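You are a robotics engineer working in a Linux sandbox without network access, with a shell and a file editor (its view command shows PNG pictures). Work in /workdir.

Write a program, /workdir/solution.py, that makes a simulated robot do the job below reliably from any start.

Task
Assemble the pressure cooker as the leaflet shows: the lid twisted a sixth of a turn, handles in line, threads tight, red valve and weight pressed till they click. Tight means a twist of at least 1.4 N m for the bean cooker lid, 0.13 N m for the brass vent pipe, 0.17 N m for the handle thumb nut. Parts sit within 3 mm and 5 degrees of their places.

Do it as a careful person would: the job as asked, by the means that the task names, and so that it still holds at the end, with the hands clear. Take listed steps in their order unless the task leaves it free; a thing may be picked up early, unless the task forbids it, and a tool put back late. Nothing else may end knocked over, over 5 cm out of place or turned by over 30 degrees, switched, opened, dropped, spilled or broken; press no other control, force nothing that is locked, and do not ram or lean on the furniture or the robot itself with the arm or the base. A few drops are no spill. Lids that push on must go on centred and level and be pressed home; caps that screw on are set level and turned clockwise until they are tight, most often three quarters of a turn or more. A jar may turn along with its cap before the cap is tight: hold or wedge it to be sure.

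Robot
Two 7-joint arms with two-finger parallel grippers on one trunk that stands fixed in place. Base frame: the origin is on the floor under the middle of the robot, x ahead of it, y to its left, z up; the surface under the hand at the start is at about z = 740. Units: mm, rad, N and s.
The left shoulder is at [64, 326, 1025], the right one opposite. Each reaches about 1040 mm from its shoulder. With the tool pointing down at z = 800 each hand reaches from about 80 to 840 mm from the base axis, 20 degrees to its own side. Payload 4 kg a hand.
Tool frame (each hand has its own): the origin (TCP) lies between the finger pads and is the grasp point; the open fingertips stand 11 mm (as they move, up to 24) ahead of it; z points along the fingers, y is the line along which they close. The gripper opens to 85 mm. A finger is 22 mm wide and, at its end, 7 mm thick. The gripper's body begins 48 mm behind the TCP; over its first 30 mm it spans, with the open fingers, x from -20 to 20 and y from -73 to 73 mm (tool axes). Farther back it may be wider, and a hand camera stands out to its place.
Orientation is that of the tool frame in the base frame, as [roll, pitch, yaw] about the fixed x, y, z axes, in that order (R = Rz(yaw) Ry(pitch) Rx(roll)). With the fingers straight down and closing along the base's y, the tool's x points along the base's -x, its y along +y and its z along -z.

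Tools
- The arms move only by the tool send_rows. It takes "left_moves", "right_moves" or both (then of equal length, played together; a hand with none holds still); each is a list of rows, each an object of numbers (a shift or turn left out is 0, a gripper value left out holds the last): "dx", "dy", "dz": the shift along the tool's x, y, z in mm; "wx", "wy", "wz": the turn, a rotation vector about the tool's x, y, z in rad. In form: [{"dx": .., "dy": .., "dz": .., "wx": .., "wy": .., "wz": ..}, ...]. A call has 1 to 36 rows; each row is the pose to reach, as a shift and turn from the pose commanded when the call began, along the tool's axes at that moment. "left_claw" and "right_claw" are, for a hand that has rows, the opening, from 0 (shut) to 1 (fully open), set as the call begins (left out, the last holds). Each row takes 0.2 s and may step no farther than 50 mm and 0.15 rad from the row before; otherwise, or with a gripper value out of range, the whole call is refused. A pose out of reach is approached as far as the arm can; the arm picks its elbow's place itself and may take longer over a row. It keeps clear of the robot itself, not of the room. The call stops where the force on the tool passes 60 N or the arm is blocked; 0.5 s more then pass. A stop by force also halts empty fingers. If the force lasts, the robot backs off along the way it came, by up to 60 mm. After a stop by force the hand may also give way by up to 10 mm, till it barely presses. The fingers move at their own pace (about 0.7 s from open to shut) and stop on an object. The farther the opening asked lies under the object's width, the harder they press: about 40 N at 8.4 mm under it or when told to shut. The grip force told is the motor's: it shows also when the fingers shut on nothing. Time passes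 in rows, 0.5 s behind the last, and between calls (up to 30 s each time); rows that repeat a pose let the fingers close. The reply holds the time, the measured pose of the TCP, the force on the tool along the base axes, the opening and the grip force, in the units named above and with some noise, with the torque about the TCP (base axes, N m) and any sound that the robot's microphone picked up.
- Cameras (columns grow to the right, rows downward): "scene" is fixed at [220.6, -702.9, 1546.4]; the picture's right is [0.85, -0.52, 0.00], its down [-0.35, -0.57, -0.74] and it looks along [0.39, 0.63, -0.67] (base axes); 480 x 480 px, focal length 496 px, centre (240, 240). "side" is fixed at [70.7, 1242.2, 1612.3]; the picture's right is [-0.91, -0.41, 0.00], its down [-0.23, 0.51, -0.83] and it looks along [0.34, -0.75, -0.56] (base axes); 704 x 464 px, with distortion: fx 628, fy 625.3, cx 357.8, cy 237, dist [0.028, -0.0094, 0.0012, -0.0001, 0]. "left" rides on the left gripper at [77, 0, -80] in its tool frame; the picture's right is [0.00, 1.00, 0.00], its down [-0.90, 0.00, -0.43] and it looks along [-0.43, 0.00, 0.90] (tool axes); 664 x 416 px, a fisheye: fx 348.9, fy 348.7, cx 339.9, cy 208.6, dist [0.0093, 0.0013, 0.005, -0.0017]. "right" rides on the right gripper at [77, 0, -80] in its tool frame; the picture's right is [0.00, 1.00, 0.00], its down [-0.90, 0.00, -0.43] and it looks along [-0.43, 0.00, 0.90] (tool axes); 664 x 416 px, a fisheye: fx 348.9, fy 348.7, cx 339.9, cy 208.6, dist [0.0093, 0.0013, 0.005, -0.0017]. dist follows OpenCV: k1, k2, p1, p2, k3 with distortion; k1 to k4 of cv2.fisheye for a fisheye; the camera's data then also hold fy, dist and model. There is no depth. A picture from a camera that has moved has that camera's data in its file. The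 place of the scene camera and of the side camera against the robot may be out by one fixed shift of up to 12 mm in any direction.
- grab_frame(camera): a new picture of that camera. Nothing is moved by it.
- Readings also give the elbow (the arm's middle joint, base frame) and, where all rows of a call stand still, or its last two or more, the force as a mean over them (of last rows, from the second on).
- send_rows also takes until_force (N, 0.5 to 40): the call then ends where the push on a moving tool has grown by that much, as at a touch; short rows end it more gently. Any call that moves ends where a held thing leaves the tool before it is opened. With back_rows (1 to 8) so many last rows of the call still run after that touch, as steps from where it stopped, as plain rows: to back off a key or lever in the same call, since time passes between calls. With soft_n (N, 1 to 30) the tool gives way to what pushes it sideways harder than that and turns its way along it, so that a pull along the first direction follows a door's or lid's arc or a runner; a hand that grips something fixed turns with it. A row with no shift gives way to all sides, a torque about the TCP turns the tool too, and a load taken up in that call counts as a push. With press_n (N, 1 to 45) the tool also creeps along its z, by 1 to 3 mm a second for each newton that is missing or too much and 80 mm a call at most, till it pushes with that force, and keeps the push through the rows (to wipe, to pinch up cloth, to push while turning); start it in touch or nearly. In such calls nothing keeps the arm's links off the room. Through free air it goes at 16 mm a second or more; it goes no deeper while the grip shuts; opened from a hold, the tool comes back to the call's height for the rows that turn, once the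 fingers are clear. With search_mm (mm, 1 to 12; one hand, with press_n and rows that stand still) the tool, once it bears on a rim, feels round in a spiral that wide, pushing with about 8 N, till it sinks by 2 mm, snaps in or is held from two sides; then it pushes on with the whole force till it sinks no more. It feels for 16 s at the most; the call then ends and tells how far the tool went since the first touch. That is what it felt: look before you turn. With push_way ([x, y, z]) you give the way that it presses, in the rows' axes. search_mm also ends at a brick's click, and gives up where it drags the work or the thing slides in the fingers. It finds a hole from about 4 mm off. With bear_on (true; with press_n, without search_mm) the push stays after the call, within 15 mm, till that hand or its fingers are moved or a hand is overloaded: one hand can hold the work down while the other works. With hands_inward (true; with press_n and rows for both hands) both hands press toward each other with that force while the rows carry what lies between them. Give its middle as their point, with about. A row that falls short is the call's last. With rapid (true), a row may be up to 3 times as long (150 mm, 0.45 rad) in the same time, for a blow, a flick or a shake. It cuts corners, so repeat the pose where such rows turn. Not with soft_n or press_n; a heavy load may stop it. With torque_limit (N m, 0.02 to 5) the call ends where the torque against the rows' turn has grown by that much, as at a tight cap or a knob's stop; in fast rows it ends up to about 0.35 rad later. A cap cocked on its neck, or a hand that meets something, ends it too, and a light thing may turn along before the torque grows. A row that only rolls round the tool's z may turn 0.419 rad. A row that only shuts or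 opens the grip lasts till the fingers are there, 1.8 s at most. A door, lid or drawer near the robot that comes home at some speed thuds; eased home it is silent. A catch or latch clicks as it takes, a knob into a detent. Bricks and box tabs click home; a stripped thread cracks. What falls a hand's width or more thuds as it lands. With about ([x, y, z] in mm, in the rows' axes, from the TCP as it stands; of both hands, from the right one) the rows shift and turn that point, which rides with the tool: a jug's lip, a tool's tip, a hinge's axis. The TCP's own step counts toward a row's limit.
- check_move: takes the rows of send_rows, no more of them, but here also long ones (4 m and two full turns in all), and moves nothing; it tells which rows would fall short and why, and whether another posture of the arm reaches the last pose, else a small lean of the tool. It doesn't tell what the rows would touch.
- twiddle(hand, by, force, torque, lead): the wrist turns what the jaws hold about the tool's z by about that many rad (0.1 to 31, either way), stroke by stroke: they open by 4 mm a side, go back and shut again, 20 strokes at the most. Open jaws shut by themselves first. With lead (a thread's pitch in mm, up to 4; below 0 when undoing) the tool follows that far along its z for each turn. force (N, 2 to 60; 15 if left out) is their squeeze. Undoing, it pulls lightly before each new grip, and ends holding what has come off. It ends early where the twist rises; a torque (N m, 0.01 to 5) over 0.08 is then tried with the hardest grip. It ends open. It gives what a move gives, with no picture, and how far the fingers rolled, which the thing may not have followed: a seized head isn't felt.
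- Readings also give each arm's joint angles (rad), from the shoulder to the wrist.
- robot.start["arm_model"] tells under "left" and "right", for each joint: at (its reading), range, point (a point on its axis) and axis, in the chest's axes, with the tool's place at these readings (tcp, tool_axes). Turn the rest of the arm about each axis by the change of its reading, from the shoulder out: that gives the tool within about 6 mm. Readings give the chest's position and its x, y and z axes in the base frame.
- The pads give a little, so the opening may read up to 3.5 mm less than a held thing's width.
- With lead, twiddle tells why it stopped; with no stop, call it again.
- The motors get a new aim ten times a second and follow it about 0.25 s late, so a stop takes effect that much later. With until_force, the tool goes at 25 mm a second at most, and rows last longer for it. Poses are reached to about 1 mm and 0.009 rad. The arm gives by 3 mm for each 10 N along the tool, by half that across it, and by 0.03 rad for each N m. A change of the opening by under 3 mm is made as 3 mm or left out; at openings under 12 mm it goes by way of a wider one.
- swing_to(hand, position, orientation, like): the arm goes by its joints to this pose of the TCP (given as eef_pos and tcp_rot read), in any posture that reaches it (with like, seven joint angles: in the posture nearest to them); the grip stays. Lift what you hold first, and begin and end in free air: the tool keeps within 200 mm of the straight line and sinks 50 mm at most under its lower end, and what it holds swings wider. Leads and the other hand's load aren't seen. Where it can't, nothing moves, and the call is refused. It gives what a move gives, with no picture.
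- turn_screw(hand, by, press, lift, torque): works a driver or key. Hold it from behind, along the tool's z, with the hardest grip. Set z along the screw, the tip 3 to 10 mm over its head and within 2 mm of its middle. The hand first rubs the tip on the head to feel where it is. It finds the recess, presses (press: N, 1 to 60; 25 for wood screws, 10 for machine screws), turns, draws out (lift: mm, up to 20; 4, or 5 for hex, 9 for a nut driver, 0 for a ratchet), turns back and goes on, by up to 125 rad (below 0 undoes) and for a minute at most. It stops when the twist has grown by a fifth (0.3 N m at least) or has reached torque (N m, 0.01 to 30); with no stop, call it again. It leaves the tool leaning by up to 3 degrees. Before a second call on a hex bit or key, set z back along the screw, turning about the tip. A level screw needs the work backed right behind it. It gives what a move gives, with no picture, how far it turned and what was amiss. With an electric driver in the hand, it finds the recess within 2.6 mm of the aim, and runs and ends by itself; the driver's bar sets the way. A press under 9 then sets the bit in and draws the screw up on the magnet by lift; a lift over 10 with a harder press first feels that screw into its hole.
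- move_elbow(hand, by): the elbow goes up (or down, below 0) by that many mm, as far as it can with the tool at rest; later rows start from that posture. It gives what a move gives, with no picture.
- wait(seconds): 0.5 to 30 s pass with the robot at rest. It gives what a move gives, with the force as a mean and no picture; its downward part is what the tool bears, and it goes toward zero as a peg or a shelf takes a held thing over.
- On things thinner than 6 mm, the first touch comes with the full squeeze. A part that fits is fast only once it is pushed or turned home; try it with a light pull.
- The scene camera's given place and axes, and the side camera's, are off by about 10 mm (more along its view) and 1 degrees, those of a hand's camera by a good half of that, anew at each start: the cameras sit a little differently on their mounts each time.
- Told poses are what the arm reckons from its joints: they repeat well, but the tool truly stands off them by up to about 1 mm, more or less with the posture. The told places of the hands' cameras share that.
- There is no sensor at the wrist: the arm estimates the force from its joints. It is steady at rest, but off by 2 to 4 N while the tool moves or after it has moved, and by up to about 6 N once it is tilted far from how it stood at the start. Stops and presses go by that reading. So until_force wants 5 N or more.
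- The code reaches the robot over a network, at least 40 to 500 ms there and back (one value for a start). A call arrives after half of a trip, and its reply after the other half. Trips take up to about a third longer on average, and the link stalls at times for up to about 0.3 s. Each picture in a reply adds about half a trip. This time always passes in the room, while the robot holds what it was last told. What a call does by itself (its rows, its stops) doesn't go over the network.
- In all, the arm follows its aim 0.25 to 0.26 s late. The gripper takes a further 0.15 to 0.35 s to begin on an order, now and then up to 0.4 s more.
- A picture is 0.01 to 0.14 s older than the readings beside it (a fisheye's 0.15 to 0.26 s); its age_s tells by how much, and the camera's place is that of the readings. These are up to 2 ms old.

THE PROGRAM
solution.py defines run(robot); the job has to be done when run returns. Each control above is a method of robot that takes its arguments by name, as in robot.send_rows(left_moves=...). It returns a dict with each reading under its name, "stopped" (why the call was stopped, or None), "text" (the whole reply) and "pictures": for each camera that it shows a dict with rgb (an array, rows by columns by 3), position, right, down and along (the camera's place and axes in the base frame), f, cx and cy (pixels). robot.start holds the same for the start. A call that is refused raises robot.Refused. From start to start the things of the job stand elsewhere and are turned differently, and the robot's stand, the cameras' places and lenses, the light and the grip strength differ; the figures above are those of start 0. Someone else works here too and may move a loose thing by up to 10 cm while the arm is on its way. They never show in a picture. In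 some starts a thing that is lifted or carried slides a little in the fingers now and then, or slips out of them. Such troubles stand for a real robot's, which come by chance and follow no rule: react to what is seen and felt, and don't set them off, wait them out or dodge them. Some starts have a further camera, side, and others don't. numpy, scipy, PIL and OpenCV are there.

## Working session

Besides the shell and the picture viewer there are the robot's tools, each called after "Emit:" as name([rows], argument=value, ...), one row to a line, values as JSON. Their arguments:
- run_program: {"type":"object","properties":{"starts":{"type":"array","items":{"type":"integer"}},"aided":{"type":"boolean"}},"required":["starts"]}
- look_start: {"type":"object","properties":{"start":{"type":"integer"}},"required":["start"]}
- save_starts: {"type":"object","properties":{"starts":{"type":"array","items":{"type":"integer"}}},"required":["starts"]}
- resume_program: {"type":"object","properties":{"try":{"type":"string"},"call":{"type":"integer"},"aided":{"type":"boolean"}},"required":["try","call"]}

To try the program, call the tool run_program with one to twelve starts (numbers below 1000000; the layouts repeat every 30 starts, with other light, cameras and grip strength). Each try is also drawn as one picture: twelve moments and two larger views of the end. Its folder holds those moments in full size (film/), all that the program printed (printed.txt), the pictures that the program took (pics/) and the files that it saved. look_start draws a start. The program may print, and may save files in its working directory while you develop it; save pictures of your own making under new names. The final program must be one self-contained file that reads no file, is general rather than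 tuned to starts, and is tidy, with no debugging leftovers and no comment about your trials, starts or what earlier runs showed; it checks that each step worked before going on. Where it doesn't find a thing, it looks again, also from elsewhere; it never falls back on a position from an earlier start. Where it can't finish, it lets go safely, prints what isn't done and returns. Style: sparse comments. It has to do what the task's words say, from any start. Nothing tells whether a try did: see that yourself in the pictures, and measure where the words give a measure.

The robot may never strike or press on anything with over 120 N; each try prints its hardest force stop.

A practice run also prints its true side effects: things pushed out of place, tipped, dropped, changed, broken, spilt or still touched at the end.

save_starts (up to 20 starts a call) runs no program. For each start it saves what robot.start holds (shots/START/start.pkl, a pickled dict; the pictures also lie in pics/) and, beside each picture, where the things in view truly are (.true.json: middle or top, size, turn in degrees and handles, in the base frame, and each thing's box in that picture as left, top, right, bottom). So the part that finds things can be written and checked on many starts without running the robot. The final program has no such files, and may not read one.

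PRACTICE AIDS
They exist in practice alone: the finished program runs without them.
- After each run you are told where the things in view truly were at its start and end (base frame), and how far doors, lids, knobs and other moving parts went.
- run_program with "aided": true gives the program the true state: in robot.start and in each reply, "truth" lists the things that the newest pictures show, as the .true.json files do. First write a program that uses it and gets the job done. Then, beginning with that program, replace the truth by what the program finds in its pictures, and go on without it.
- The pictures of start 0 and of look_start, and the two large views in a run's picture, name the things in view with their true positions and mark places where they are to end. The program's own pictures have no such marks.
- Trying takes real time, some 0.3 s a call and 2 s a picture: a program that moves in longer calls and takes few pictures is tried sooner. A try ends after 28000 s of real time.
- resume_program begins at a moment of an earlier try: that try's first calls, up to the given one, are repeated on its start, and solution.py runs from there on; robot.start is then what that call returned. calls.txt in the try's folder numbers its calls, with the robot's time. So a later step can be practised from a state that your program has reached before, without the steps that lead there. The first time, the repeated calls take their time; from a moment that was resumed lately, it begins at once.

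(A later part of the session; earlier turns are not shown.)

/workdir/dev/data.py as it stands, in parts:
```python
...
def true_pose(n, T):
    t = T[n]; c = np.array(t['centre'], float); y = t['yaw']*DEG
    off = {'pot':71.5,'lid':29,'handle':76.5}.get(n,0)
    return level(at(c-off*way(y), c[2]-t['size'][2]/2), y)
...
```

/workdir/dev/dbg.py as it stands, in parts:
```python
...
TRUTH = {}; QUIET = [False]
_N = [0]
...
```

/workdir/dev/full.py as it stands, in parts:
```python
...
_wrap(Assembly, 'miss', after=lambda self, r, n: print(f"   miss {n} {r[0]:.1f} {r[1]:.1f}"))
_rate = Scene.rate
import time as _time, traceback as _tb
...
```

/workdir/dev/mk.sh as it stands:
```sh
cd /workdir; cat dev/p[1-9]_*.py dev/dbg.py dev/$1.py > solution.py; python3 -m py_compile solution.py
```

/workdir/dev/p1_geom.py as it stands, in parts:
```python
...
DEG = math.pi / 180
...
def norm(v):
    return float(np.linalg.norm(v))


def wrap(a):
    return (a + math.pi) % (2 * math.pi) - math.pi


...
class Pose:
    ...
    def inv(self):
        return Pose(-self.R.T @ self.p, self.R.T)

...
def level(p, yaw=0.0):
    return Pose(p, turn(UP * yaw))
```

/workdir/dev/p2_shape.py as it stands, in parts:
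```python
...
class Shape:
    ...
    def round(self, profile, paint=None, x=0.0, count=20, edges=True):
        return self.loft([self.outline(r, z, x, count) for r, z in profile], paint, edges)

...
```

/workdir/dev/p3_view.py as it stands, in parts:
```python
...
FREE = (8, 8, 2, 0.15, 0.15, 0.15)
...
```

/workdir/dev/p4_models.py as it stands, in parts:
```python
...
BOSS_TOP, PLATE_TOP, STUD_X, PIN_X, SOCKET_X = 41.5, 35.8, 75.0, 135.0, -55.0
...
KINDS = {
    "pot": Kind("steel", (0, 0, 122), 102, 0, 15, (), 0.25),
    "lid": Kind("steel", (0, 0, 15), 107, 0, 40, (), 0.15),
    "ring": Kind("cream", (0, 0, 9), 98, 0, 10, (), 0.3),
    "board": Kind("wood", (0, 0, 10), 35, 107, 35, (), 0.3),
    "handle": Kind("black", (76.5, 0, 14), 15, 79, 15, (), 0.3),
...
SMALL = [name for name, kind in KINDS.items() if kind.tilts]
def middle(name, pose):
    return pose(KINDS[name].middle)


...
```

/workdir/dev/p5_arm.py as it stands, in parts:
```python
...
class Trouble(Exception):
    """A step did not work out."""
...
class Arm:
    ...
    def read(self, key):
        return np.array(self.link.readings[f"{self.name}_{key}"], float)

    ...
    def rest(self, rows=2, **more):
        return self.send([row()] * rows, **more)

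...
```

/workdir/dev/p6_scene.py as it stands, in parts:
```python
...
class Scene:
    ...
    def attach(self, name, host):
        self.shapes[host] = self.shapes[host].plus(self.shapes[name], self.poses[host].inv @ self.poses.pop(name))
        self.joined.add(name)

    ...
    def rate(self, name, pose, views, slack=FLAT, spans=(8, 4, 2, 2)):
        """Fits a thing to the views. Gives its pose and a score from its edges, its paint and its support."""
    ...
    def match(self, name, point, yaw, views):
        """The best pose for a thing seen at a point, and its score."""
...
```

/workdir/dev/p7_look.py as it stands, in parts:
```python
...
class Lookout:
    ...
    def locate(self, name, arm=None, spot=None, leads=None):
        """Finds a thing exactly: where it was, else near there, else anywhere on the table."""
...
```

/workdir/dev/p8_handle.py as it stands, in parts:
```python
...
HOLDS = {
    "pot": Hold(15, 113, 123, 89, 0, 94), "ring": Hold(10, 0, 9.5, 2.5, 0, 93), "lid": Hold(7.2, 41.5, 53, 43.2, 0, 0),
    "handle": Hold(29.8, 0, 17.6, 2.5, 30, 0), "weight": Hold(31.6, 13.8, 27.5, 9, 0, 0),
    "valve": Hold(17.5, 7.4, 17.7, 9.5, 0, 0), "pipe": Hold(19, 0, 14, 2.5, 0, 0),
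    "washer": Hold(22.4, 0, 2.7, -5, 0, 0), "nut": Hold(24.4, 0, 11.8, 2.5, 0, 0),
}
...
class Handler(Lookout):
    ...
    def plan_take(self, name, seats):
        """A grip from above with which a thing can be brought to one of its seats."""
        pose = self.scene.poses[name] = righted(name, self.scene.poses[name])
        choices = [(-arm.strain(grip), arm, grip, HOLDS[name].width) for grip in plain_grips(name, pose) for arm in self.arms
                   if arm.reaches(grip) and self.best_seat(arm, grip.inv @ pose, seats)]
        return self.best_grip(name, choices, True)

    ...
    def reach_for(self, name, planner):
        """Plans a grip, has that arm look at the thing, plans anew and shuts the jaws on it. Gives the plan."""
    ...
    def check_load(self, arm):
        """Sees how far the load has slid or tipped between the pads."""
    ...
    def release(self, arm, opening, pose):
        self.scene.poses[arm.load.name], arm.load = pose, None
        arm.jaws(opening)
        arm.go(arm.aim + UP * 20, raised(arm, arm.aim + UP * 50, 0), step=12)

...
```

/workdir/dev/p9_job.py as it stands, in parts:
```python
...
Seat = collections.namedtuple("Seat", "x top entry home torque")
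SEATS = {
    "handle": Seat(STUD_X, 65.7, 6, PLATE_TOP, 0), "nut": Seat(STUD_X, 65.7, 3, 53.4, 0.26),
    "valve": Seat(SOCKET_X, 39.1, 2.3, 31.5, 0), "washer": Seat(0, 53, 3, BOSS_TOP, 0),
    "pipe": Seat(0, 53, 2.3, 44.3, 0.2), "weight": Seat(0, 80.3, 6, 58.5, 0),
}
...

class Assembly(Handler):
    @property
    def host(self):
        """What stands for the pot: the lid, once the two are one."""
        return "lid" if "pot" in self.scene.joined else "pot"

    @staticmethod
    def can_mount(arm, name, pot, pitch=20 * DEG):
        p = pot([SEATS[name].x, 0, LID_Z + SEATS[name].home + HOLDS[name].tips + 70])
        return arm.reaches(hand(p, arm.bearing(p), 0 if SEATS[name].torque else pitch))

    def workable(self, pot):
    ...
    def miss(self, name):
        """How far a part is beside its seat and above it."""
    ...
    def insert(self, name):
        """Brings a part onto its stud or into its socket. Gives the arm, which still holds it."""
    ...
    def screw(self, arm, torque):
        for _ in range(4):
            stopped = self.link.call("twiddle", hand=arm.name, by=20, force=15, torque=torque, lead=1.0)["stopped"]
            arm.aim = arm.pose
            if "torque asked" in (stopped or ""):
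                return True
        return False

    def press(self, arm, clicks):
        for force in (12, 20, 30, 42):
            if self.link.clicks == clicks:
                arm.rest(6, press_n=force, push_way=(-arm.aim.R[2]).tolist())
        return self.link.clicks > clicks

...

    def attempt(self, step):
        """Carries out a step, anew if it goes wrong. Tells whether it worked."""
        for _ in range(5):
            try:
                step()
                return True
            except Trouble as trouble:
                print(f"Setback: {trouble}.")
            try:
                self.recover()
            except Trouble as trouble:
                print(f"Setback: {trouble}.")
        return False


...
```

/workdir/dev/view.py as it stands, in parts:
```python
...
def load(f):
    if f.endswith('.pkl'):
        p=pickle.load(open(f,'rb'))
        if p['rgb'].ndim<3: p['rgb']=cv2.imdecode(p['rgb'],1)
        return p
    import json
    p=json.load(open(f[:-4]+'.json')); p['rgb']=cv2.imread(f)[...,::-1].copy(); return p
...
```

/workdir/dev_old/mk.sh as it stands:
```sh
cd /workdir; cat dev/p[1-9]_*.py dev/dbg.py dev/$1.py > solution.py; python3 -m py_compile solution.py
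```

```bash
cd /workdir && sed -n '/#230 /,/#240 /p' runs/041_start4/printed.txt | cut -c1-420; echo; sed -n '/#274 /,/#363 /p' runs/041_start4/printed.txt | grep until_force | cut -c1-130 | head -8;  sed -n '/#398 /,/#487 /p' runs/041_start4/printed.txt | grep until_force | cut -c1-130; echo; sed -n '/#333 /,/#341 /p' runs/041_start7/printed.txt | cut -c1-420;  sed -n '/#375 /,/#410 /p' runs/041_start7/printed.txt | cut -c1-220
```

```text
  #230 483.2 send r  p[596.7,-33.4,958.1] F[1.7,-2.0,-1.2] M[0.13,0.2,0.12] g23.9/43.7 
  #231 484.4 send r  p[596.7,-33.2,953.3] F[1.7,-2.5,-3.4] M[0.4,0.28,0.1] g23.9/44.2 
  #232 485.7 send r  p[596.4,-34.0,949.7] F[-1.1,-0.4,-1.2] M[-0.04,-0.13,0.08] g23.9/44.0 
  #233 488.2 send r {'until_force': 6} p[596.5,-34.0,941.0] F[-0.7,-0.9,0.4] M[0.07,-0.18,0.18] g23.9/43.6 stopped in row 10 (right hand): FORCE; 
   feel -> 7.2 [#233 t488.2]
== screw right [#233 t488.2]
  #234 549.6 twid r {'by': 20,'force': 15,'torque': 0.26,'lead': 1.0} p[596.5,-33.9,939.4] F[-0.1,0.3,-1.0] M[-0.34,-0.04,0.04] g36.1/0.1 fingers rolled: 15.533 | strokes: 6{'stopped': None,'fingers rolled': 15.533,'strokes': 6}
  #235 621.7 twid r {'by': 20,'force': 15,'torque': 0.26,'lead': 1.0} p[595.7,-33.3,938.4] F[1.0,-1.8,-1.6] M[0.08,0.05,0.08] g36.1/0.1 fingers rolled: 15.882 | strokes: 6{'stopped': None,'fingers rolled': 15.882,'strokes': 6}
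  #236 670.6 twid r {'by': 20,'force': 15,'torque': 0.26,'lead': 1.0} p[594.9,-31.9,937.9] F[1.1,-0.1,-1.6] M[-0.12,0.05,0.18] g36.1/0.1 fingers rolled: 5.62 | strokes: 5 | stopped: the twist at the wrist rose to the torque asked for{'stopped': 'the twist at the wrist rose to the torque asked for','fingers rolled': 5.62,'strokes': 5}
  #237 671.7 send r {'right_claw': 0.48} p[594.9,-31.9,937.9] F[1.1,-0.1,-1.9] M[-0.12,0.04,0.18] g40.7/0.1 
  #238 672.7 send r  p[594.9,-31.9,937.9] F[1.2,-0.2,-1.5] M[-0.11,0.06,0.19] g40.7/0.0 
  #239 674.7 send r  p[594.7,-33.0,988.5] F[-0.4,-0.3,-0.8] M[-0.19,-0.08,0.13] g40.7/0.0 
  #240 677.8 send r {'right_claw': 1.0} p[596.9,-32.6,989.7] F[-0.5,-1.6,0.8] M[0.1,-0.19,-0.04] g84.9/0.0 

  #277 756.4 send r {'until_force': 6} p[623.3,89.8,928.2] F[-0.1,-0.5,0.6] M[-0.04,-0.01,0.06] g17.9/44.1 stopped in row 6 (right
  #282 763.2 send r {'until_force': 6} p[620.4,93.1,929.2] F[1.7,-0.5,-1.0] M[-0.23,0.17,0.09] g17.9/43.5 stopped in row 6 (right 
  #287 770.5 send r {'until_force': 6} p[623.4,89.9,928.2] F[1.4,0.1,1.9] M[-0.19,0.23,0.24] g17.9/43.4 stopped in row 9 (right ha
  #292 777.3 send r {'until_force': 6} p[624.3,90.6,928.5] F[1.9,-1.8,-0.5] M[0.11,0.11,0.21] g17.9/43.7 stopped in row 6 (right h
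  #297 784.4 send r {'until_force': 6} p[622.8,90.7,928.1] F[1.9,-1.8,-1.8] M[0.16,0.06,0.19] g17.9/43.5 stopped in row 7 (right h
  #302 791.2 send r {'until_force': 6} p[621.8,90.8,928.4] F[2.5,-0.7,1.2] M[-0.04,0.03,0.07] g17.9/44.0 stopped in row 6 (right h
  #307 798.5 send r {'until_force': 6} p[622.0,89.2,927.9] F[1.6,-0.8,-1.1] M[0.28,-0.09,0.34] g17.9/43.8 stopped in row 9 (right 
  #312 806.0 send r {'until_force': 6} p[623.7,88.7,927.9] F[0.3,0.3,0.2] M[-0.27,-0.14,0.21] g17.9/43.4 stopped in row 9 (right h
  #401 957.0 send l {'until_force': 6} p[629.0,92.5,928.7] F[-1.4,0.3,-1.3] M[-0.09,-0.09,-0.14] g17.9/43.9 stopped in row 8 (left
  #406 963.7 send l {'until_force': 6} p[629.1,97.4,929.9] F[-1.2,1.1,-0.5] M[-0.12,-0.11,-0.02] g17.9/43.5 stopped in row 5 (left
  #411 970.8 send l {'until_force': 6} p[628.8,92.9,928.6] F[-0.3,0.6,-1.2] M[-0.02,0.03,0.02] g17.9/43.8 stopped in row 8 (left h
  #416 977.9 send l {'until_force': 6} p[630.0,92.6,929.2] F[0.7,1.2,-1.0] M[-0.18,0.21,-0.14] g17.9/44.0 stopped in row 7 (left h
  #421 985.0 send l {'until_force': 6} p[629.4,93.3,928.8] F[-2.6,-1.2,-0.9] M[0.2,-0.33,0.06] g17.9/43.9 stopped in row 8 (left h
  #426 992.1 send l {'until_force': 6} p[628.6,94.5,928.8] F[-0.8,0.2,0.5] M[-0.17,-0.05,-0.11] g17.9/43.8 stopped in row 8 (left 
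  #431 999.1 send l {'until_force': 6} p[627.7,93.4,929.0] F[-0.8,0.8,0.3] M[-0.14,-0.12,0.07] g17.9/44.4 stopped in row 7 (left h
  #436 1006.2 send l {'until_force': 6} p[627.6,91.9,929.0] F[-0.8,2.5,1.0] M[-0.29,-0.05,-0.11] g17.9/43.7 stopped in row 8 (left
  #441 1013.2 send l {'until_force': 6} p[629.0,91.7,929.4] F[-1.0,2.9,-0.6] M[-0.31,-0.11,-0.01] g17.9/44.0 stopped in row 7 (lef
  #446 1020.1 send l {'until_force': 6} p[630.5,91.9,930.3] F[-1.8,2.0,-1.2] M[-0.31,-0.17,-0.02] g17.9/43.6 stopped in row 7 (lef
  #451 1026.8 send l {'until_force': 6} p[630.8,93.8,930.1] F[-0.8,-0.5,-1.7] M[0.07,-0.02,-0.04] g17.9/43.4 stopped in row 6 (lef
  #456 1033.8 send l {'until_force': 6} p[629.3,95.1,929.4] F[0.3,1.3,-0.5] M[-0.31,0.12,-0.07] g17.7/42.9 stopped in row 7 (left 
  #461 1040.9 send l {'until_force': 6} p[628.2,94.6,929.0] F[0.5,-0.6,-0.2] M[0.15,0.03,0.01] g17.7/44.0 stopped in row 8 (left h
  #466 1048.0 send l {'until_force': 6} p[626.3,94.6,929.6] F[0.6,-0.4,-0.5] M[0.01,0.19,-0.09] g17.7/43.9 stopped in row 8 (left 
  #471 1054.8 send l {'until_force': 6} p[625.1,92.5,930.1] F[0.6,0.9,0.1] M[-0.16,0.03,0.0] g17.7/43.7 stopped in row 7 (left han
  #476 1061.7 send l {'until_force': 6} p[626.1,91.0,930.1] F[0.0,0.4,-0.6] M[0.02,0.14,-0.09] g17.7/43.9 stopped in row 7 (left h
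  #481 1068.6 send l {'until_force': 6} p[628.0,90.8,930.1] F[-0.3,0.2,-0.7] M[0.01,0.12,-0.01] g17.7/43.3 stopped in row 7 (left 
  #486 1075.5 send l {'until_force': 6} p[630.0,90.6,930.3] F[-0.8,1.1,-1.2] M[-0.06,0.01,-0.05] g17.7/43.9 stopped in row 7 (left

  #333 719.9 send r  p[553.8,44.5,959.2] F[0.2,-0.3,0.5] M[-0.03,-0.08,0.08] g24.8/33.3 
  #334 721.2 send r  p[553.2,44.4,955.3] F[-0.1,0.5,0.0] M[-0.01,-0.01,-0.09] g24.8/34.0 
  #335 722.4 send r  p[553.2,44.4,949.7] F[0.2,-0.1,0.0] M[0.08,0.15,0.08] g24.8/34.3 
  #336 725.3 send r {'until_force': 6} p[553.3,44.5,941.2] F[-0.1,-0.5,0.6] M[-0.03,-0.01,0.04] g24.8/33.5 stopped in row 11 (right hand): FORCE; 
   feel -> 6.3 [#336 t725.3]
== screw right [#336 t725.3]
  #337 787.8 twid r {'by': 20,'force': 15,'torque': 0.26,'lead': 1.0} p[553.2,45.0,939.6] F[-0.2,-0.9,0.0] M[0.04,-0.05,0.15] g37.6/0.0 fingers rolled: 15.533 | strokes: 6{'stopped': None,'fingers rolled': 15.533,'strokes': 6}
  #338 860.2 twid r {'by': 20,'force': 15,'torque': 0.26,'lead': 1.0} p[553.0,44.6,937.5] F[-1.2,-0.2,-0.2] M[0.05,-0.17,0.07] g36.7/0.0 fingers rolled: 15.708 | strokes: 6{'stopped': None,'fingers rolled': 15.708,'strokes': 6}
  #339 909.5 twid r {'by': 20,'force': 15,'torque': 0.26,'lead': 1.0} p[551.9,44.2,937.4] F[-1.3,-0.2,0.5] M[0.12,-0.25,0.16] g36.0/0.2 fingers rolled: 6.51 | strokes: 5 | stopped: the twist at the wrist rose to the torque asked for{'stopped': 'the twist at the wrist rose to the torque asked for','fingers rolled': 6.51,'strokes': 5}
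  #340 910.6 send r {'right_claw': 0.48} p[551.9,44.2,937.4] F[-1.2,-0.2,0.7] M[0.11,-0.24,0.16] g40.8/0.1 
  #341 911.6 send r  p[551.9,44.2,937.4] F[-1.2,-0.3,0.5] M[0.13,-0.25,0.16] g40.8/0.1 
  #375 992.6 send l  p[546.9,176.0,942.7] F[0.0,-0.7,0.3] M[-0.08,0.0,-0.06] g18.0/34.2 
  #376 993.9 send l  p[546.9,176.1,938.1] F[0.3,-0.9,0.2] M[-0.05,0.01,-0.02] g18.0/33.3 
  #377 995.2 send l  p[546.7,176.6,933.2] F[0.0,-0.6,0.8] M[0.01,0.01,0.04] g18.0/33.8 
  #378 997.3 send l {'until_force': 6} p[547.0,176.9,928.7] F[0.1,0.6,0.6] M[-0.11,0.1,0.02] g18.0/33.5 stopped in row 7 (left hand): FORCE; 
  #379 998.5 send l  p[547.1,177.0,933.8] F[-0.1,0.4,-1.8] M[-0.07,-0.11,-0.2] g18.0/33.7 
  #380 999.8 send l  p[547.9,179.9,940.8] F[-0.5,-0.4,-1.5] M[0.04,-0.1,-0.11] g18.0/33.7 
  #381 1001.1 send l  p[547.5,179.9,935.8] F[-0.5,-0.5,-1.2] M[0.02,-0.03,-0.05] g18.0/33.7 
  #382 1002.5 send l  p[548.2,180.0,932.1] F[0.0,0.0,0.0] M[0.0,0.07,-0.05] g18.0/34.0 
  #383 1004.2 send l {'until_force': 6} p[548.2,180.1,930.8] F[-0.5,-0.3,1.0] M[0.14,0.05,-0.04] g18.0/34.1 stopped in row 5 (left hand): FORCE; 
  #384 1005.5 send l  p[548.3,179.9,936.2] F[-0.3,-0.2,-1.9] M[0.06,-0.09,-0.11] g18.0/33.7 
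  #385 1006.8 send l  p[546.2,176.6,942.7] F[-0.3,1.0,-0.8] M[-0.16,0.05,-0.12] g18.0/33.5 
  #386 1008.1 send l  p[547.0,176.6,938.1] F[-0.6,-0.2,-0.6] M[0.05,-0.01,0.04] g18.0/34.0 
  #387 1009.4 send l  p[546.8,176.6,933.3] F[-0.8,-0.8,0.5] M[0.1,-0.08,0.03] g18.0/33.7 
  #388 1011.6 send l {'until_force': 6} p[547.0,176.9,928.5] F[-0.8,0.2,1.5] M[-0.04,-0.01,0.1] g18.0/33.7 stopped in row 8 (left hand): FORCE; 
  #389 1012.8 send l  p[546.0,176.7,933.7] F[0.0,-0.2,-1.4] M[-0.07,0.02,-0.06] g18.0/33.9 
  #390 1014.1 send l  p[547.6,175.9,943.1] F[-0.3,-0.1,-2.7] M[-0.22,-0.11,-0.16] g18.0/33.7 
  #391 1015.4 send l  p[548.3,175.6,937.9] F[-0.2,-0.3,-0.6] M[-0.05,-0.1,0.0] g18.0/34.0 
  #392 1016.7 send l  p[548.4,176.6,933.6] F[0.1,-0.6,0.2] M[-0.11,-0.07,0.09] g18.0/33.6 
  #393 1018.8 send l {'until_force': 6} p[548.0,176.5,929.9] F[-0.2,-0.8,0.5] M[-0.02,0.07,0.15] g18.0/34.1 stopped in row 7 (left hand): FORCE; 
  #394 1020.1 send l  p[548.1,175.5,934.5] F[-0.6,0.6,-1.9] M[-0.27,-0.15,-0.07] g18.0/33.9 
  #395 1021.4 send l  p[547.3,177.0,943.1] F[-0.4,-0.5,-2.1] M[-0.14,-0.02,-0.14] g18.0/34.0 
  #396 1022.7 send l  p[548.1,177.1,937.8] F[-1.0,-0.9,-1.0] M[-0.09,-0.1,-0.04] g18.0/33.9 
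  #397 1024.0 send l  p[547.8,177.5,933.7] F[-0.3,-0.7,0.9] M[-0.14,0.08,-0.09] g18.0/33.7 
  #398 1026.3 send l {'until_force': 6} p[547.1,177.4,928.6] F[0.2,-0.5,1.4] M[-0.05,0.22,-0.18] g18.0/33.5 stopped in row 8 (left hand): FORCE; 
  #399 1027.5 send l  p[547.2,177.3,933.8] F[-0.1,-0.2,-1.8] M[-0.15,-0.01,-0.23] g18.0/34.0 
  #400 1028.8 send l  p[546.9,177.5,942.9] F[1.4,0.9,-2.2] M[-0.17,0.15,-0.34] g18.0/33.8 
  #401 1030.1 send l  p[547.0,177.4,938.1] F[0.3,1.0,-0.4] M[-0.23,0.06,-0.23] g18.0/34.0 
  #402 1031.3 send l  p[546.1,178.5,934.1] F[0.1,1.4,-1.0] M[-0.36,-0.05,-0.21] g18.0/33.7 
  #403 1033.6 send l {'until_force': 6} p[547.0,177.1,927.9] F[0.8,-0.6,-0.6] M[-0.23,0.14,-0.16] g18.0/34.1 stopped in row 8 (left hand): FORCE; 
   feel -> 4.9 [#403 t1033.6]
== press left [#403 t1033.6]
  #404 1035.5 send l {'press_n': 12,'push_way': [-0.34101837748686703,0.005257383675598172,0.9400419278591312]} p[546.9,177.1,926.7] F[-3.3,1.6,11.7] M[-0.19,0.3,-0.19] g18.0/33.7 
  #405 1037.4 send l {'press_n': 20,'push_way': [-0.34852783777316115,0.0043046718650892185,0.9372885447381182]} p[546.9,177.1,922.4] F[-7.3,2.6,20.6] M[-0.26,0.16,-0.2] g18.0/33.4 heard: snap
  #406 1039.1 send l {'left_claw': 0.39} p[547.5,177.5,922.5] F[-0.6,-0.6,-1.0] M[-0.18,-0.13,-0.16] g33.2/0.0 
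  #407 1040.2 send l  p[547.5,177.5,922.6] F[-0.6,-0.6,-1.0] M[-0.19,-0.13,-0.16] g33.2/0.2 
  #408 1042.3 send l  p[546.9,177.5,960.6] F[-0.4,-0.6,-1.2] M[-0.11,-0.21,-0.03] g33.7/0.1 
Setback: the left arm fell short.
== recover  [#408 t1042.3]
  #409 1043.4 send l  p[546.9,177.5,960.5] F[-0.4,-0.7,-1.2] M[-0.11,-0.2,-0.04] g33.7/0.2 
  #410 1044.6 send l {'left_claw': 0.56} p[547.0,177.5,960.5] F[-1.8,-1.4,-0.6] M[0.04,-0.37,0.01] g47.6/0.0 
```

```bash
cd /workdir && ls runs/041_start7 | grep -v '^v0' ; ls runs/041_start7/pics | tail -5; du -sh runs; df -h . | tail -1; tail -3 runs/041_start7/calls.txt; python3 - <<'E'
import pickle,glob
f=sorted(glob.glob('/workdir/runs/041_start7/v*.pkl'))[-1]
t=pickle.load(open(f,'rb'))['truth']
for k,v in t.items(): print(k,{a:b for a,b in v.items() if a not in('name','box')})
E
```

```text
calls.txt
film
film.png
pics
printed.txt
solution.py
556_left.png
558_left.json
558_left.png
560_left.json
560_left.png
1.4G	runs
/dev/vda        252G  3.1G   79G   4% /
521 1262.6 s send_rows
522 1265.7 s send_rows
523 1266.9 s swing_to
pot {'centre': [552.0, 49.0, 801.0], 'size': [347.0, 204.0, 123.0], 'yaw': -91.0, 'tilt': 0, 'foot_top_z': [740.0, 863.0]}
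ring {'centre': [554.0, 120.0, 862.0], 'size': [196.0, 196.0, 10.0], 'yaw': -44.0, 'tilt': 0, 'foot_top_z': [857.0, 867.0]}
handle {'centre': [552.0, -30.0, 900.0], 'size': [187.0, 30.0, 18.0], 'yaw': -91.0, 'tilt': 0, 'foot_top_z': [891.0, 909.0]}
washer {'centre': [465.0, -145.0, 759.0], 'size': [23.0, 23.0, 3.0], 'yaw': -90.0, 'tilt': 0, 'foot_top_z': [758.0, 761.0]}
lid {'centre': [553.0, 92.0, 888.0], 'size': [272.0, 214.0, 66.0], 'yaw': -91.0, 'tilt': 0, 'foot_top_z': [855.0, 921.0]}
nut {'centre': [552.0, 46.0, 915.0], 'size': [25.0, 24.0, 12.0], 'yaw': 24.0, 'tilt': 0, 'foot_top_z': [909.0, 921.0]}
valve {'centre': [554.0, 176.0, 897.0], 'size': [18.0, 18.0, 20.0], 'yaw': 44.0, 'tilt': 0, 'foot_top_z': [887.0, 907.0]}
pipe {'centre': [435.0, -458.0, 749.0], 'size': [19.0, 22.0, 36.0], 'yaw': -120.0, 'tilt': 90, 'foot_top_z': [740.0, 759.0]}
weight {'centre': [541.0, -480.0, 756.0], 'size': [32.0, 32.0, 32.0], 'yaw': -80.0, 'tilt': 0, 'foot_top_z': [740.0, 772.0]}
board {'centre': [465.0, -200.0, 753.0], 'size': [280.0, 70.0, 26.0], 'yaw': -90.0, 'tilt': 0, 'foot_top_z': [740.0, 766.0]}
leaflet {'centre': [950.0, -13.0, 873.0], 'size': [420.0, 193.0, 265.0], 'yaw': -109.0, 'tilt': 0, 'foot_top_z': [740.0, 1005.0]}
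```

```bash
cd /workdir/dev && python3 - <<'E'
s=open('p9_job.py').read()
old=s[s.index("    def press(self"):s.index("    def attempt(self")]
new='''    def press(self, arm):
        """Presses the load down ever harder till it clicks, and eases off."""
        clicks = self.link.clicks
        for force in (12, 20, 30, 38, 45):
            if self.link.clicks == clicks:
                arm.rest(6, press_n=force, push_way=(-arm.aim.R[2]).tolist())
        arm.rest(6, press_n=2, push_way=(-arm.aim.R[2]).tolist())

    def mount(self, name):
        scene, seat = self.scene, SEATS[name]
        beside, above = self.miss(name)
        if beside < 2.5 and above < seat.top - seat.home - 1:
            arm = self.reach_for(name, lambda: self.plan_take(name, [scene.poses[name]])).arm
        else:
            self.clicks_before = self.link.clicks
            arm = self.insert(name)
        home, fast = level([seat.x, 0, seat.home]), True
        if seat.torque:
            fast = self.screw(arm, seat.torque)
        elif name in ("valve", "weight"):
            self.press(arm)
            fast = self.link.clicks > self.clicks_before
            if not fast and (arm.pose @ self.check_load(arm)).p[2] > scene.poses["lid"](home.p)[2] + 3.5:
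                raise Trouble(f"the {name} did not click")
        self.release(arm, HOLDS[name].width + 16, scene.poses["lid"] @ home)
        guess = self.locate("lid", arm, [seat.x, 0, seat.top + 25]) @ home
        found = [scene.rate(name, guess, self.views, FREE, (4, 3, 2))]
        if name in SMALL:
            found.append(scene.match(name, middle(name, guess), 0, self.views))
        scene.poses[name], score = max(found, key=lambda t: t[1])
        if score < 0.5 * KINDS[name].least:
            self.locate(name, arm)
        beside, above = self.miss(name)
        if not fast or beside > 2 or abs(above) > 1.8:
            raise Trouble(f"the {name} is not home")
        scene.attach(name, "lid")

'''
s=s.replace(old,new)
s=s.replace('"valve": Seat(SOCKET_X, 39.1, 2.3, 31.5, 0)','"valve": Seat(SOCKET_X, 39.1, -2, 31.5, 0)')
s=s.replace('''class Assembly(Handler):
''','''class Assembly(Handler):
    clicks_before = 0

''')
open('p9_job.py','w').write(s)
s=open('full.py').read()
old=s[s.index("_rate = Scene.rate"):]
new='''import time as _time, traceback as _tb, builtins as _b
_LOG = open('log.txt', 'w', buffering=1); _KEEP = []
def print(*a, **k):
    line = ' '.join(map(str, a)); _LOG.write(line + '\\n')
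    if line.startswith(('Setback', 'Not done', 'The cooker')): _KEEP.append(f"#{_N[0]} " + line.replace('Setback: ', '').replace('; the commanded pose is now the measured one', '').replace('was stopped: stopped in row', 'row')[:110])
def _verdict():
    if 'lid' not in TRUTH: return ''
    pot, lid = true_pose('pot'), true_pose('lid'); out = [f"lid {norm((lid.p-pot.p)[:2]):.0f}/{lid.p[2]-pot.p[2]-116:.0f}/{wrap(lid.yaw-pot.yaw)/DEG:.0f}"]
    for n, s in SEATS.items():
        q = lid.inv(true_pose(n).p); out.append(f"{n[:3]} {math.hypot(q[0]-s.x, q[1]):.0f}/{q[2]-s.home:.0f}")
    return ' '.join(out)
_run = run
def run(robot):
    t0 = _time.process_time()
    try: _run(robot)
    except Exception: _LOG.write(_tb.format_exc()); _KEEP.append(_tb.format_exc()[-600:])
    _b.print('\\n'.join(_KEEP[-12:])); _b.print('cpu', round(_time.process_time() - t0), _verdict())
'''
s=s.replace(old,new)
open('full.py','w').write(s)
E
cat > /workdir/dev/L <<'E'
#!/bin/sh
# L run start [from to] : steps only, or all calls between two numbers
f=$(ls -d /workdir/runs/*$1_start$2)/log.txt
if [ -z "$3" ]; then grep -v '^  #' $f | cut -c1-${W:-150}
else awk -v a=$3 -v b=$4 '/^  #/{n=substr($1,2)+0} n>=a && n<=b' $f | sed 's/stopped in row/row/; s/ (left hand)//; s/ (right hand)//; s/left_//; s/right_//; s/{.stopped.*//; s/,.push_way[^]]*]//' | { [ -n "$S" ] && grep -v '^  #' || cat; } | cut -c1-${W:-170}; fi
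E
chmod +x L; sh mk.sh full
```

```text
(no output)
```

Emit:
run_program(starts=[4,7], aided=true)

```text
start 4: the program ran to its end; ended at 1487 s after 564 calls; force stops 0; side effects: none; picture: runs/042_start4/film.png
truly, at the start (base frame, mm): bean cooker pot middle [600.0, -32.0, 801.0], turned -90.0 degrees; cooker sealing ring middle [707.0, -404.0, 745.0], turned -65.0 degrees; cooker lid handle middle [424.0, 100.0, 749.0], turned -85.0 degrees; valve washer middle [459.0, -220.0, 759.0], turned -93.0 degrees; bean cooker lid middle [651.0, 401.0, 773.0], turned 27.0 degrees; handle thumb nut middle [411.0, -102.0, 746.0], turned -78.0 degrees; red safety valve middle [736.0, -146.0, 750.0], turned -131.0 degrees; brass vent pipe middle [586.0, -402.0, 749.0], turned 163.0 degrees; valve weight middle [401.0, -39.0, 756.0], turned -8.0 degrees; valve board middle [455.0, -275.0, 753.0], turned -93.0 degrees
truly, at the end (base frame, mm): bean cooker pot middle [594.0, -26.0, 801.0], turned -103.0 degrees; cooker sealing ring middle [611.0, 44.0, 862.0], turned -34.0 degrees; cooker lid handle middle [578.0, -104.0, 900.0], turned -103.0 degrees; valve washer middle [611.0, 44.0, 899.0], turned -80.0 degrees; bean cooker lid middle [604.0, 16.0, 888.0], turned -103.0 degrees; handle thumb nut middle [594.0, -29.0, 915.0], turned -127.0 degrees; red safety valve middle [623.0, 98.0, 897.0], turned 139.0 degrees; brass vent pipe middle [611.0, 44.0, 918.0], turned 120.0 degrees; valve weight middle [611.0, 44.0, 930.0], turned -23.0 degrees; valve board middle [455.0, -275.0, 753.0], turned -93.0 degrees
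#286 the valve is not held as it was taken.
#459 the right arm row 13 (right hand): the held thing left the tool.
#564 The cooker is assembled.
cpu 103 lid 1/-0/0 han 2/0 nut 0/1 val 0/0 was 1/1 pip 1/1 wei 1/0

start 7: the program ran to its end; ended at 1479 s after 576 calls; force stops 0; side effects: none; picture: runs/042_start7/film.png
truly, at the start (base frame, mm): bean cooker pot middle [621.0, 5.0, 801.0], turned -93.0 degrees; cooker sealing ring middle [642.0, -308.0, 745.0], turned -88.0 degrees; cooker lid handle middle [426.0, 226.0, 749.0], turned -87.0 degrees; valve washer middle [465.0, -145.0, 759.0], turned -90.0 degrees; bean cooker lid middle [615.0, 388.0, 773.0], turned 165.0 degrees; handle thumb nut middle [418.0, -344.0, 751.0], turned 5.0 degrees; red safety valve middle [464.0, -25.0, 750.0], turned 119.0 degrees; brass vent pipe middle [540.0, -347.0, 748.0], turned 128.0 degrees; valve weight middle [696.0, -383.0, 766.0], turned -62.0 degrees; valve board middle [465.0, -200.0, 753.0], turned -90.0 degrees
truly, at the end (base frame, mm): bean cooker pot middle [515.0, -50.0, 801.0], turned 162.0 degrees; cooker sealing ring middle [585.0, -72.0, 862.0], turned -150.0 degrees; cooker lid handle middle [439.0, -27.0, 900.0], turned 162.0 degrees; valve washer middle [429.0, -148.0, 759.0], turned -80.0 degrees; bean cooker lid middle [556.0, -63.0, 888.0], turned 163.0 degrees; handle thumb nut middle [512.0, -50.0, 915.0], turned -91.0 degrees; red safety valve middle [443.0, -15.0, 750.0], turned 151.0 degrees; brass vent pipe middle [435.0, -459.0, 749.0], turned -120.0 degrees; valve weight middle [541.0, -480.0, 756.0], turned -88.0 degrees; valve board middle [439.0, -202.0, 753.0], turned -80.0 degrees
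#367 the right arm fell short.
#372 the right arm fell short.
#382 the left arm fell short.
#386 the left arm fell short.
#529 the nut was not found.
#565 the right arm fell short.
#570 the right arm fell short.
#571 the right arm fell short.
#576 the right arm fell short.
#576 Not done: the nut, the valve, the washer, the pipe, the weight, taking the hands away.
cpu 153 lid 1/-0/1 han 1/0 nut 0/1 val 206/-146 was 173/-139 pip 415/-168 wei 411/-173
```

```bash
cd /workdir; ls -l --time-style=full-iso runs/042_start4/v0004.pkl runs/042_start4/log.txt runs/042_start7/log.txt runs/042_start7/film.png runs/042_start7/solution.py solution.py 2>&1 | cut -c30-; dev/L 042 7 325 375
```

```text
tart4/v0004.pkl': No such file or directory
704 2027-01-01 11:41:15.367120679 +0000 runs/042_start4/log.txt
079 1970-01-01 00:00:00.000000000 +0000 runs/042_start7/film.png
498 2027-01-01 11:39:19.992868067 +0000 runs/042_start7/log.txt
823 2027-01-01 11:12:16.989310498 +0000 runs/042_start7/solution.py
823 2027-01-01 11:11:32.600852194 +0000 solution.py
  #325 look right
  #326 920.7 send r {'claw': 1.0} p[563.8,31.0,991.4] F[-0.8,-0.2,0.6] M[0.11,-0.27,0.06] g85.2/0.0 
  #327 look right
   examine lid: NONE leads [] guess [565.  105.6 855.8] yaw -90.9 tilt 0.0 true c[550.0, -12.0, 888.0] s[272.0, 214.0, 66.0] yaw 63.0 [#327 t920.7]
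== sweep  [#327 t920.7]
  #328 932.0 send r  p[450.7,-386.5,1067.3] F[0.2,-1.3,-0.1] M[0.28,0.14,0.0] g85.2/0.0 
  #329 933.9 send r  p[430.1,-459.6,1080.2] F[-0.1,0.4,0.1] M[0.01,0.21,0.01] g85.2/0.1 
  #330 935.2 swin r  p[430.0,-460.1,1080.2] F[-0.5,0.9,-0.1] M[-0.24,0.03,0.02] g85.2/0.0 
  #331 937.7 send l {'claw': 1.0} p[595.4,453.2,1060.6] F[-1.6,-0.4,-1.8] M[0.05,-0.35,-0.19] g85.2/0.0 
  #332 look left
  #333 940.6 send l {'claw': 1.0} p[435.4,262.8,1059.5] F[0.1,-0.1,0.3] M[-0.17,0.16,-0.19] g85.2/0.1 
  #334 look left
  #335 943.6 send l {'claw': 1.0} p[595.4,82.4,1060.7] F[-1.8,0.8,-1.0] M[-0.22,-0.1,-0.17] g85.2/0.1 
  #336 look left
  #337 947.4 send l  p[429.9,459.9,1080.4] F[0.0,-1.2,0.6] M[0.05,-0.15,0.06] g85.2/0.1 
  #338 948.6 swin l  p[430.2,459.4,1080.2] F[0.0,-0.9,0.8] M[0.02,-0.15,0.03] g85.2/0.0 
  #339 952.1 send r {'claw': 1.0} p[434.6,-127.5,1060.4] F[-0.9,0.0,0.8] M[0.06,-0.07,0.09] g85.2/0.1 
  #340 look right
  #341 955.1 send r {'claw': 1.0} p[595.2,-308.1,1059.4] F[-0.2,-0.1,0.3] M[-0.15,-0.06,0.05] g85.2/0.0 
  #342 look right
  #343 958.1 send r {'claw': 1.0} p[434.4,-466.9,1059.9] F[-0.7,0.7,1.6] M[-0.2,0.1,-0.04] g85.2/0.0 
  #344 look right
  #345 960.9 send r {'claw': 1.0} p[575.1,-627.7,1059.4] F[-1.2,0.7,1.2] M[-0.11,-0.22,-0.03] g85.2/0.0 
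  #346 look right
  #347 975.9 send r {'claw': 1.0} p[900.0,-87.6,869.8] F[-1.0,0.5,1.4] M[-0.09,-0.04,0.02] g85.2/0.3 
  #348 look right
  #349 980.3 send r {'claw': 1.0} p[900.9,-89.3,868.7] F[-1.4,1.0,0.8] M[-0.21,-0.17,-0.2] g85.2/0.1 
  #350 look right
  #351 984.8 send r {'claw': 1.0} p[901.2,-89.0,868.4] F[0.5,1.3,0.7] M[-0.3,0.26,-0.17] g85.2/0.0 
  #352 look right
   examine lid: NONE leads ['[1002.2 -288.2  739.5] yaw 79.6 tilt 0.0', '[ 972.5 -130.6  739.1] yaw -28.1 tilt 0.0'] guess [ 903.2 -154.4  739.9] yaw 74.0 tilt 0.0 true c
  #353 993.6 send r {'claw': 1.0} p[971.1,-220.1,883.8] F[-1.7,1.1,3.2] M[-0.42,-0.08,-0.04] g85.2/0.6 
  #354 look right
  #355 998.0 send r {'claw': 1.0} p[970.6,-219.7,883.5] F[-0.9,1.7,0.5] M[-0.17,-0.17,-0.08] g85.2/0.0 
  #356 look right
  #357 1002.4 send r {'claw': 1.0} p[971.1,-219.9,883.6] F[-2.6,1.4,1.6] M[-0.31,-0.18,-0.01] g85.2/0.3 
  #358 look right
   examine lid: NONE leads [] guess [1002.2 -288.2  739.5] yaw 79.6 tilt 0.0 true c[550.0, -12.0, 888.0] s[272.0, 214.0, 66.0] yaw 63.0 [#358 t1002.4]
  #359 1012.4 send r {'claw': 1.0} p[953.3,-180.4,933.4] F[-0.5,1.2,0.3] M[-0.12,0.2,-0.22] g85.2/0.1 
  #360 look right
  #361 1016.8 send r {'claw': 1.0} p[953.0,-179.9,932.7] F[-1.2,1.6,1.7] M[-0.37,0.1,-0.1] g85.2/0.0 
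  #362 look right
  #363 1021.2 send r {'claw': 1.0} p[953.1,-179.7,933.4] F[-1.3,0.4,1.2] M[-0.23,0.03,0.18] g85.2/0.1 
  #364 look right
   examine lid: NONE leads [] guess [ 972.5 -130.6  739.1] yaw -28.1 tilt 0.0 true c[550.0, -12.0, 888.0] s[272.0, 214.0, 66.0] yaw 63.0 [#364 t1021.2]
  #365 1033.3 send r {'claw': 1.0} p[570.4,24.1,916.1] F[5.2,0.5,15.2] M[0.47,-0.64,0.02] g86.4/3.4 
  #366 look right
  #367 1037.8 send r {'claw': 1.0} p[564.3,32.2,914.5] F[3.6,9.7,29.7] M[1.01,0.63,-0.52] g85.2/0.1 
Setback: the right arm fell short.
== recover  [#367 t1037.8]
  #368 1038.8 send l  p[429.8,460.1,1080.2] F[-0.1,-0.7,-0.5] M[0.0,-0.12,0.12] g85.2/0.1 
  #369 1039.9 send r  p[564.1,32.2,914.4] F[3.5,9.7,29.8] M[1.0,0.65,-0.49] g85.2/0.1 
  #370 1040.8 send r {'claw': 1.0} p[564.0,32.2,914.4] F[3.4,9.6,29.8] M[1.01,0.64,-0.49] g85.2/0.2 
  #371 1041.9 send r  p[564.0,32.2,914.4] F[3.3,9.6,29.7] M[0.99,0.64,-0.46] g85.2/0.1 
  #372 1044.2 send r  p[562.8,21.2,948.1] F[-1.0,-1.2,-1.3] M[0.25,-0.07,0.02] g85.2/0.0 
Setback: the right arm fell short.
== mount nut [#372 t1044.2]
   miss nut 9.0 115.3
== insert nut [#372 t1044.2]
  #373 1048.4 send r  p[431.9,-459.3,1086.0] F[-0.1,0.0,0.5] M[0.02,-0.08,0.08] g85.2/0.1 
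  #374 1049.8 swin r  p[430.2,-460.0,1079.9] F[-1.1,-0.4,0.5] M[0.02,-0.24,-0.02] g85.2/0.1 
  #375 1054.5 send l {'claw': 1.0} p[549.5,75.9,995.4] F[-1.3,-0.8,0.2] M[0.05,-0.17,0.05] g85.2/0.0 
```

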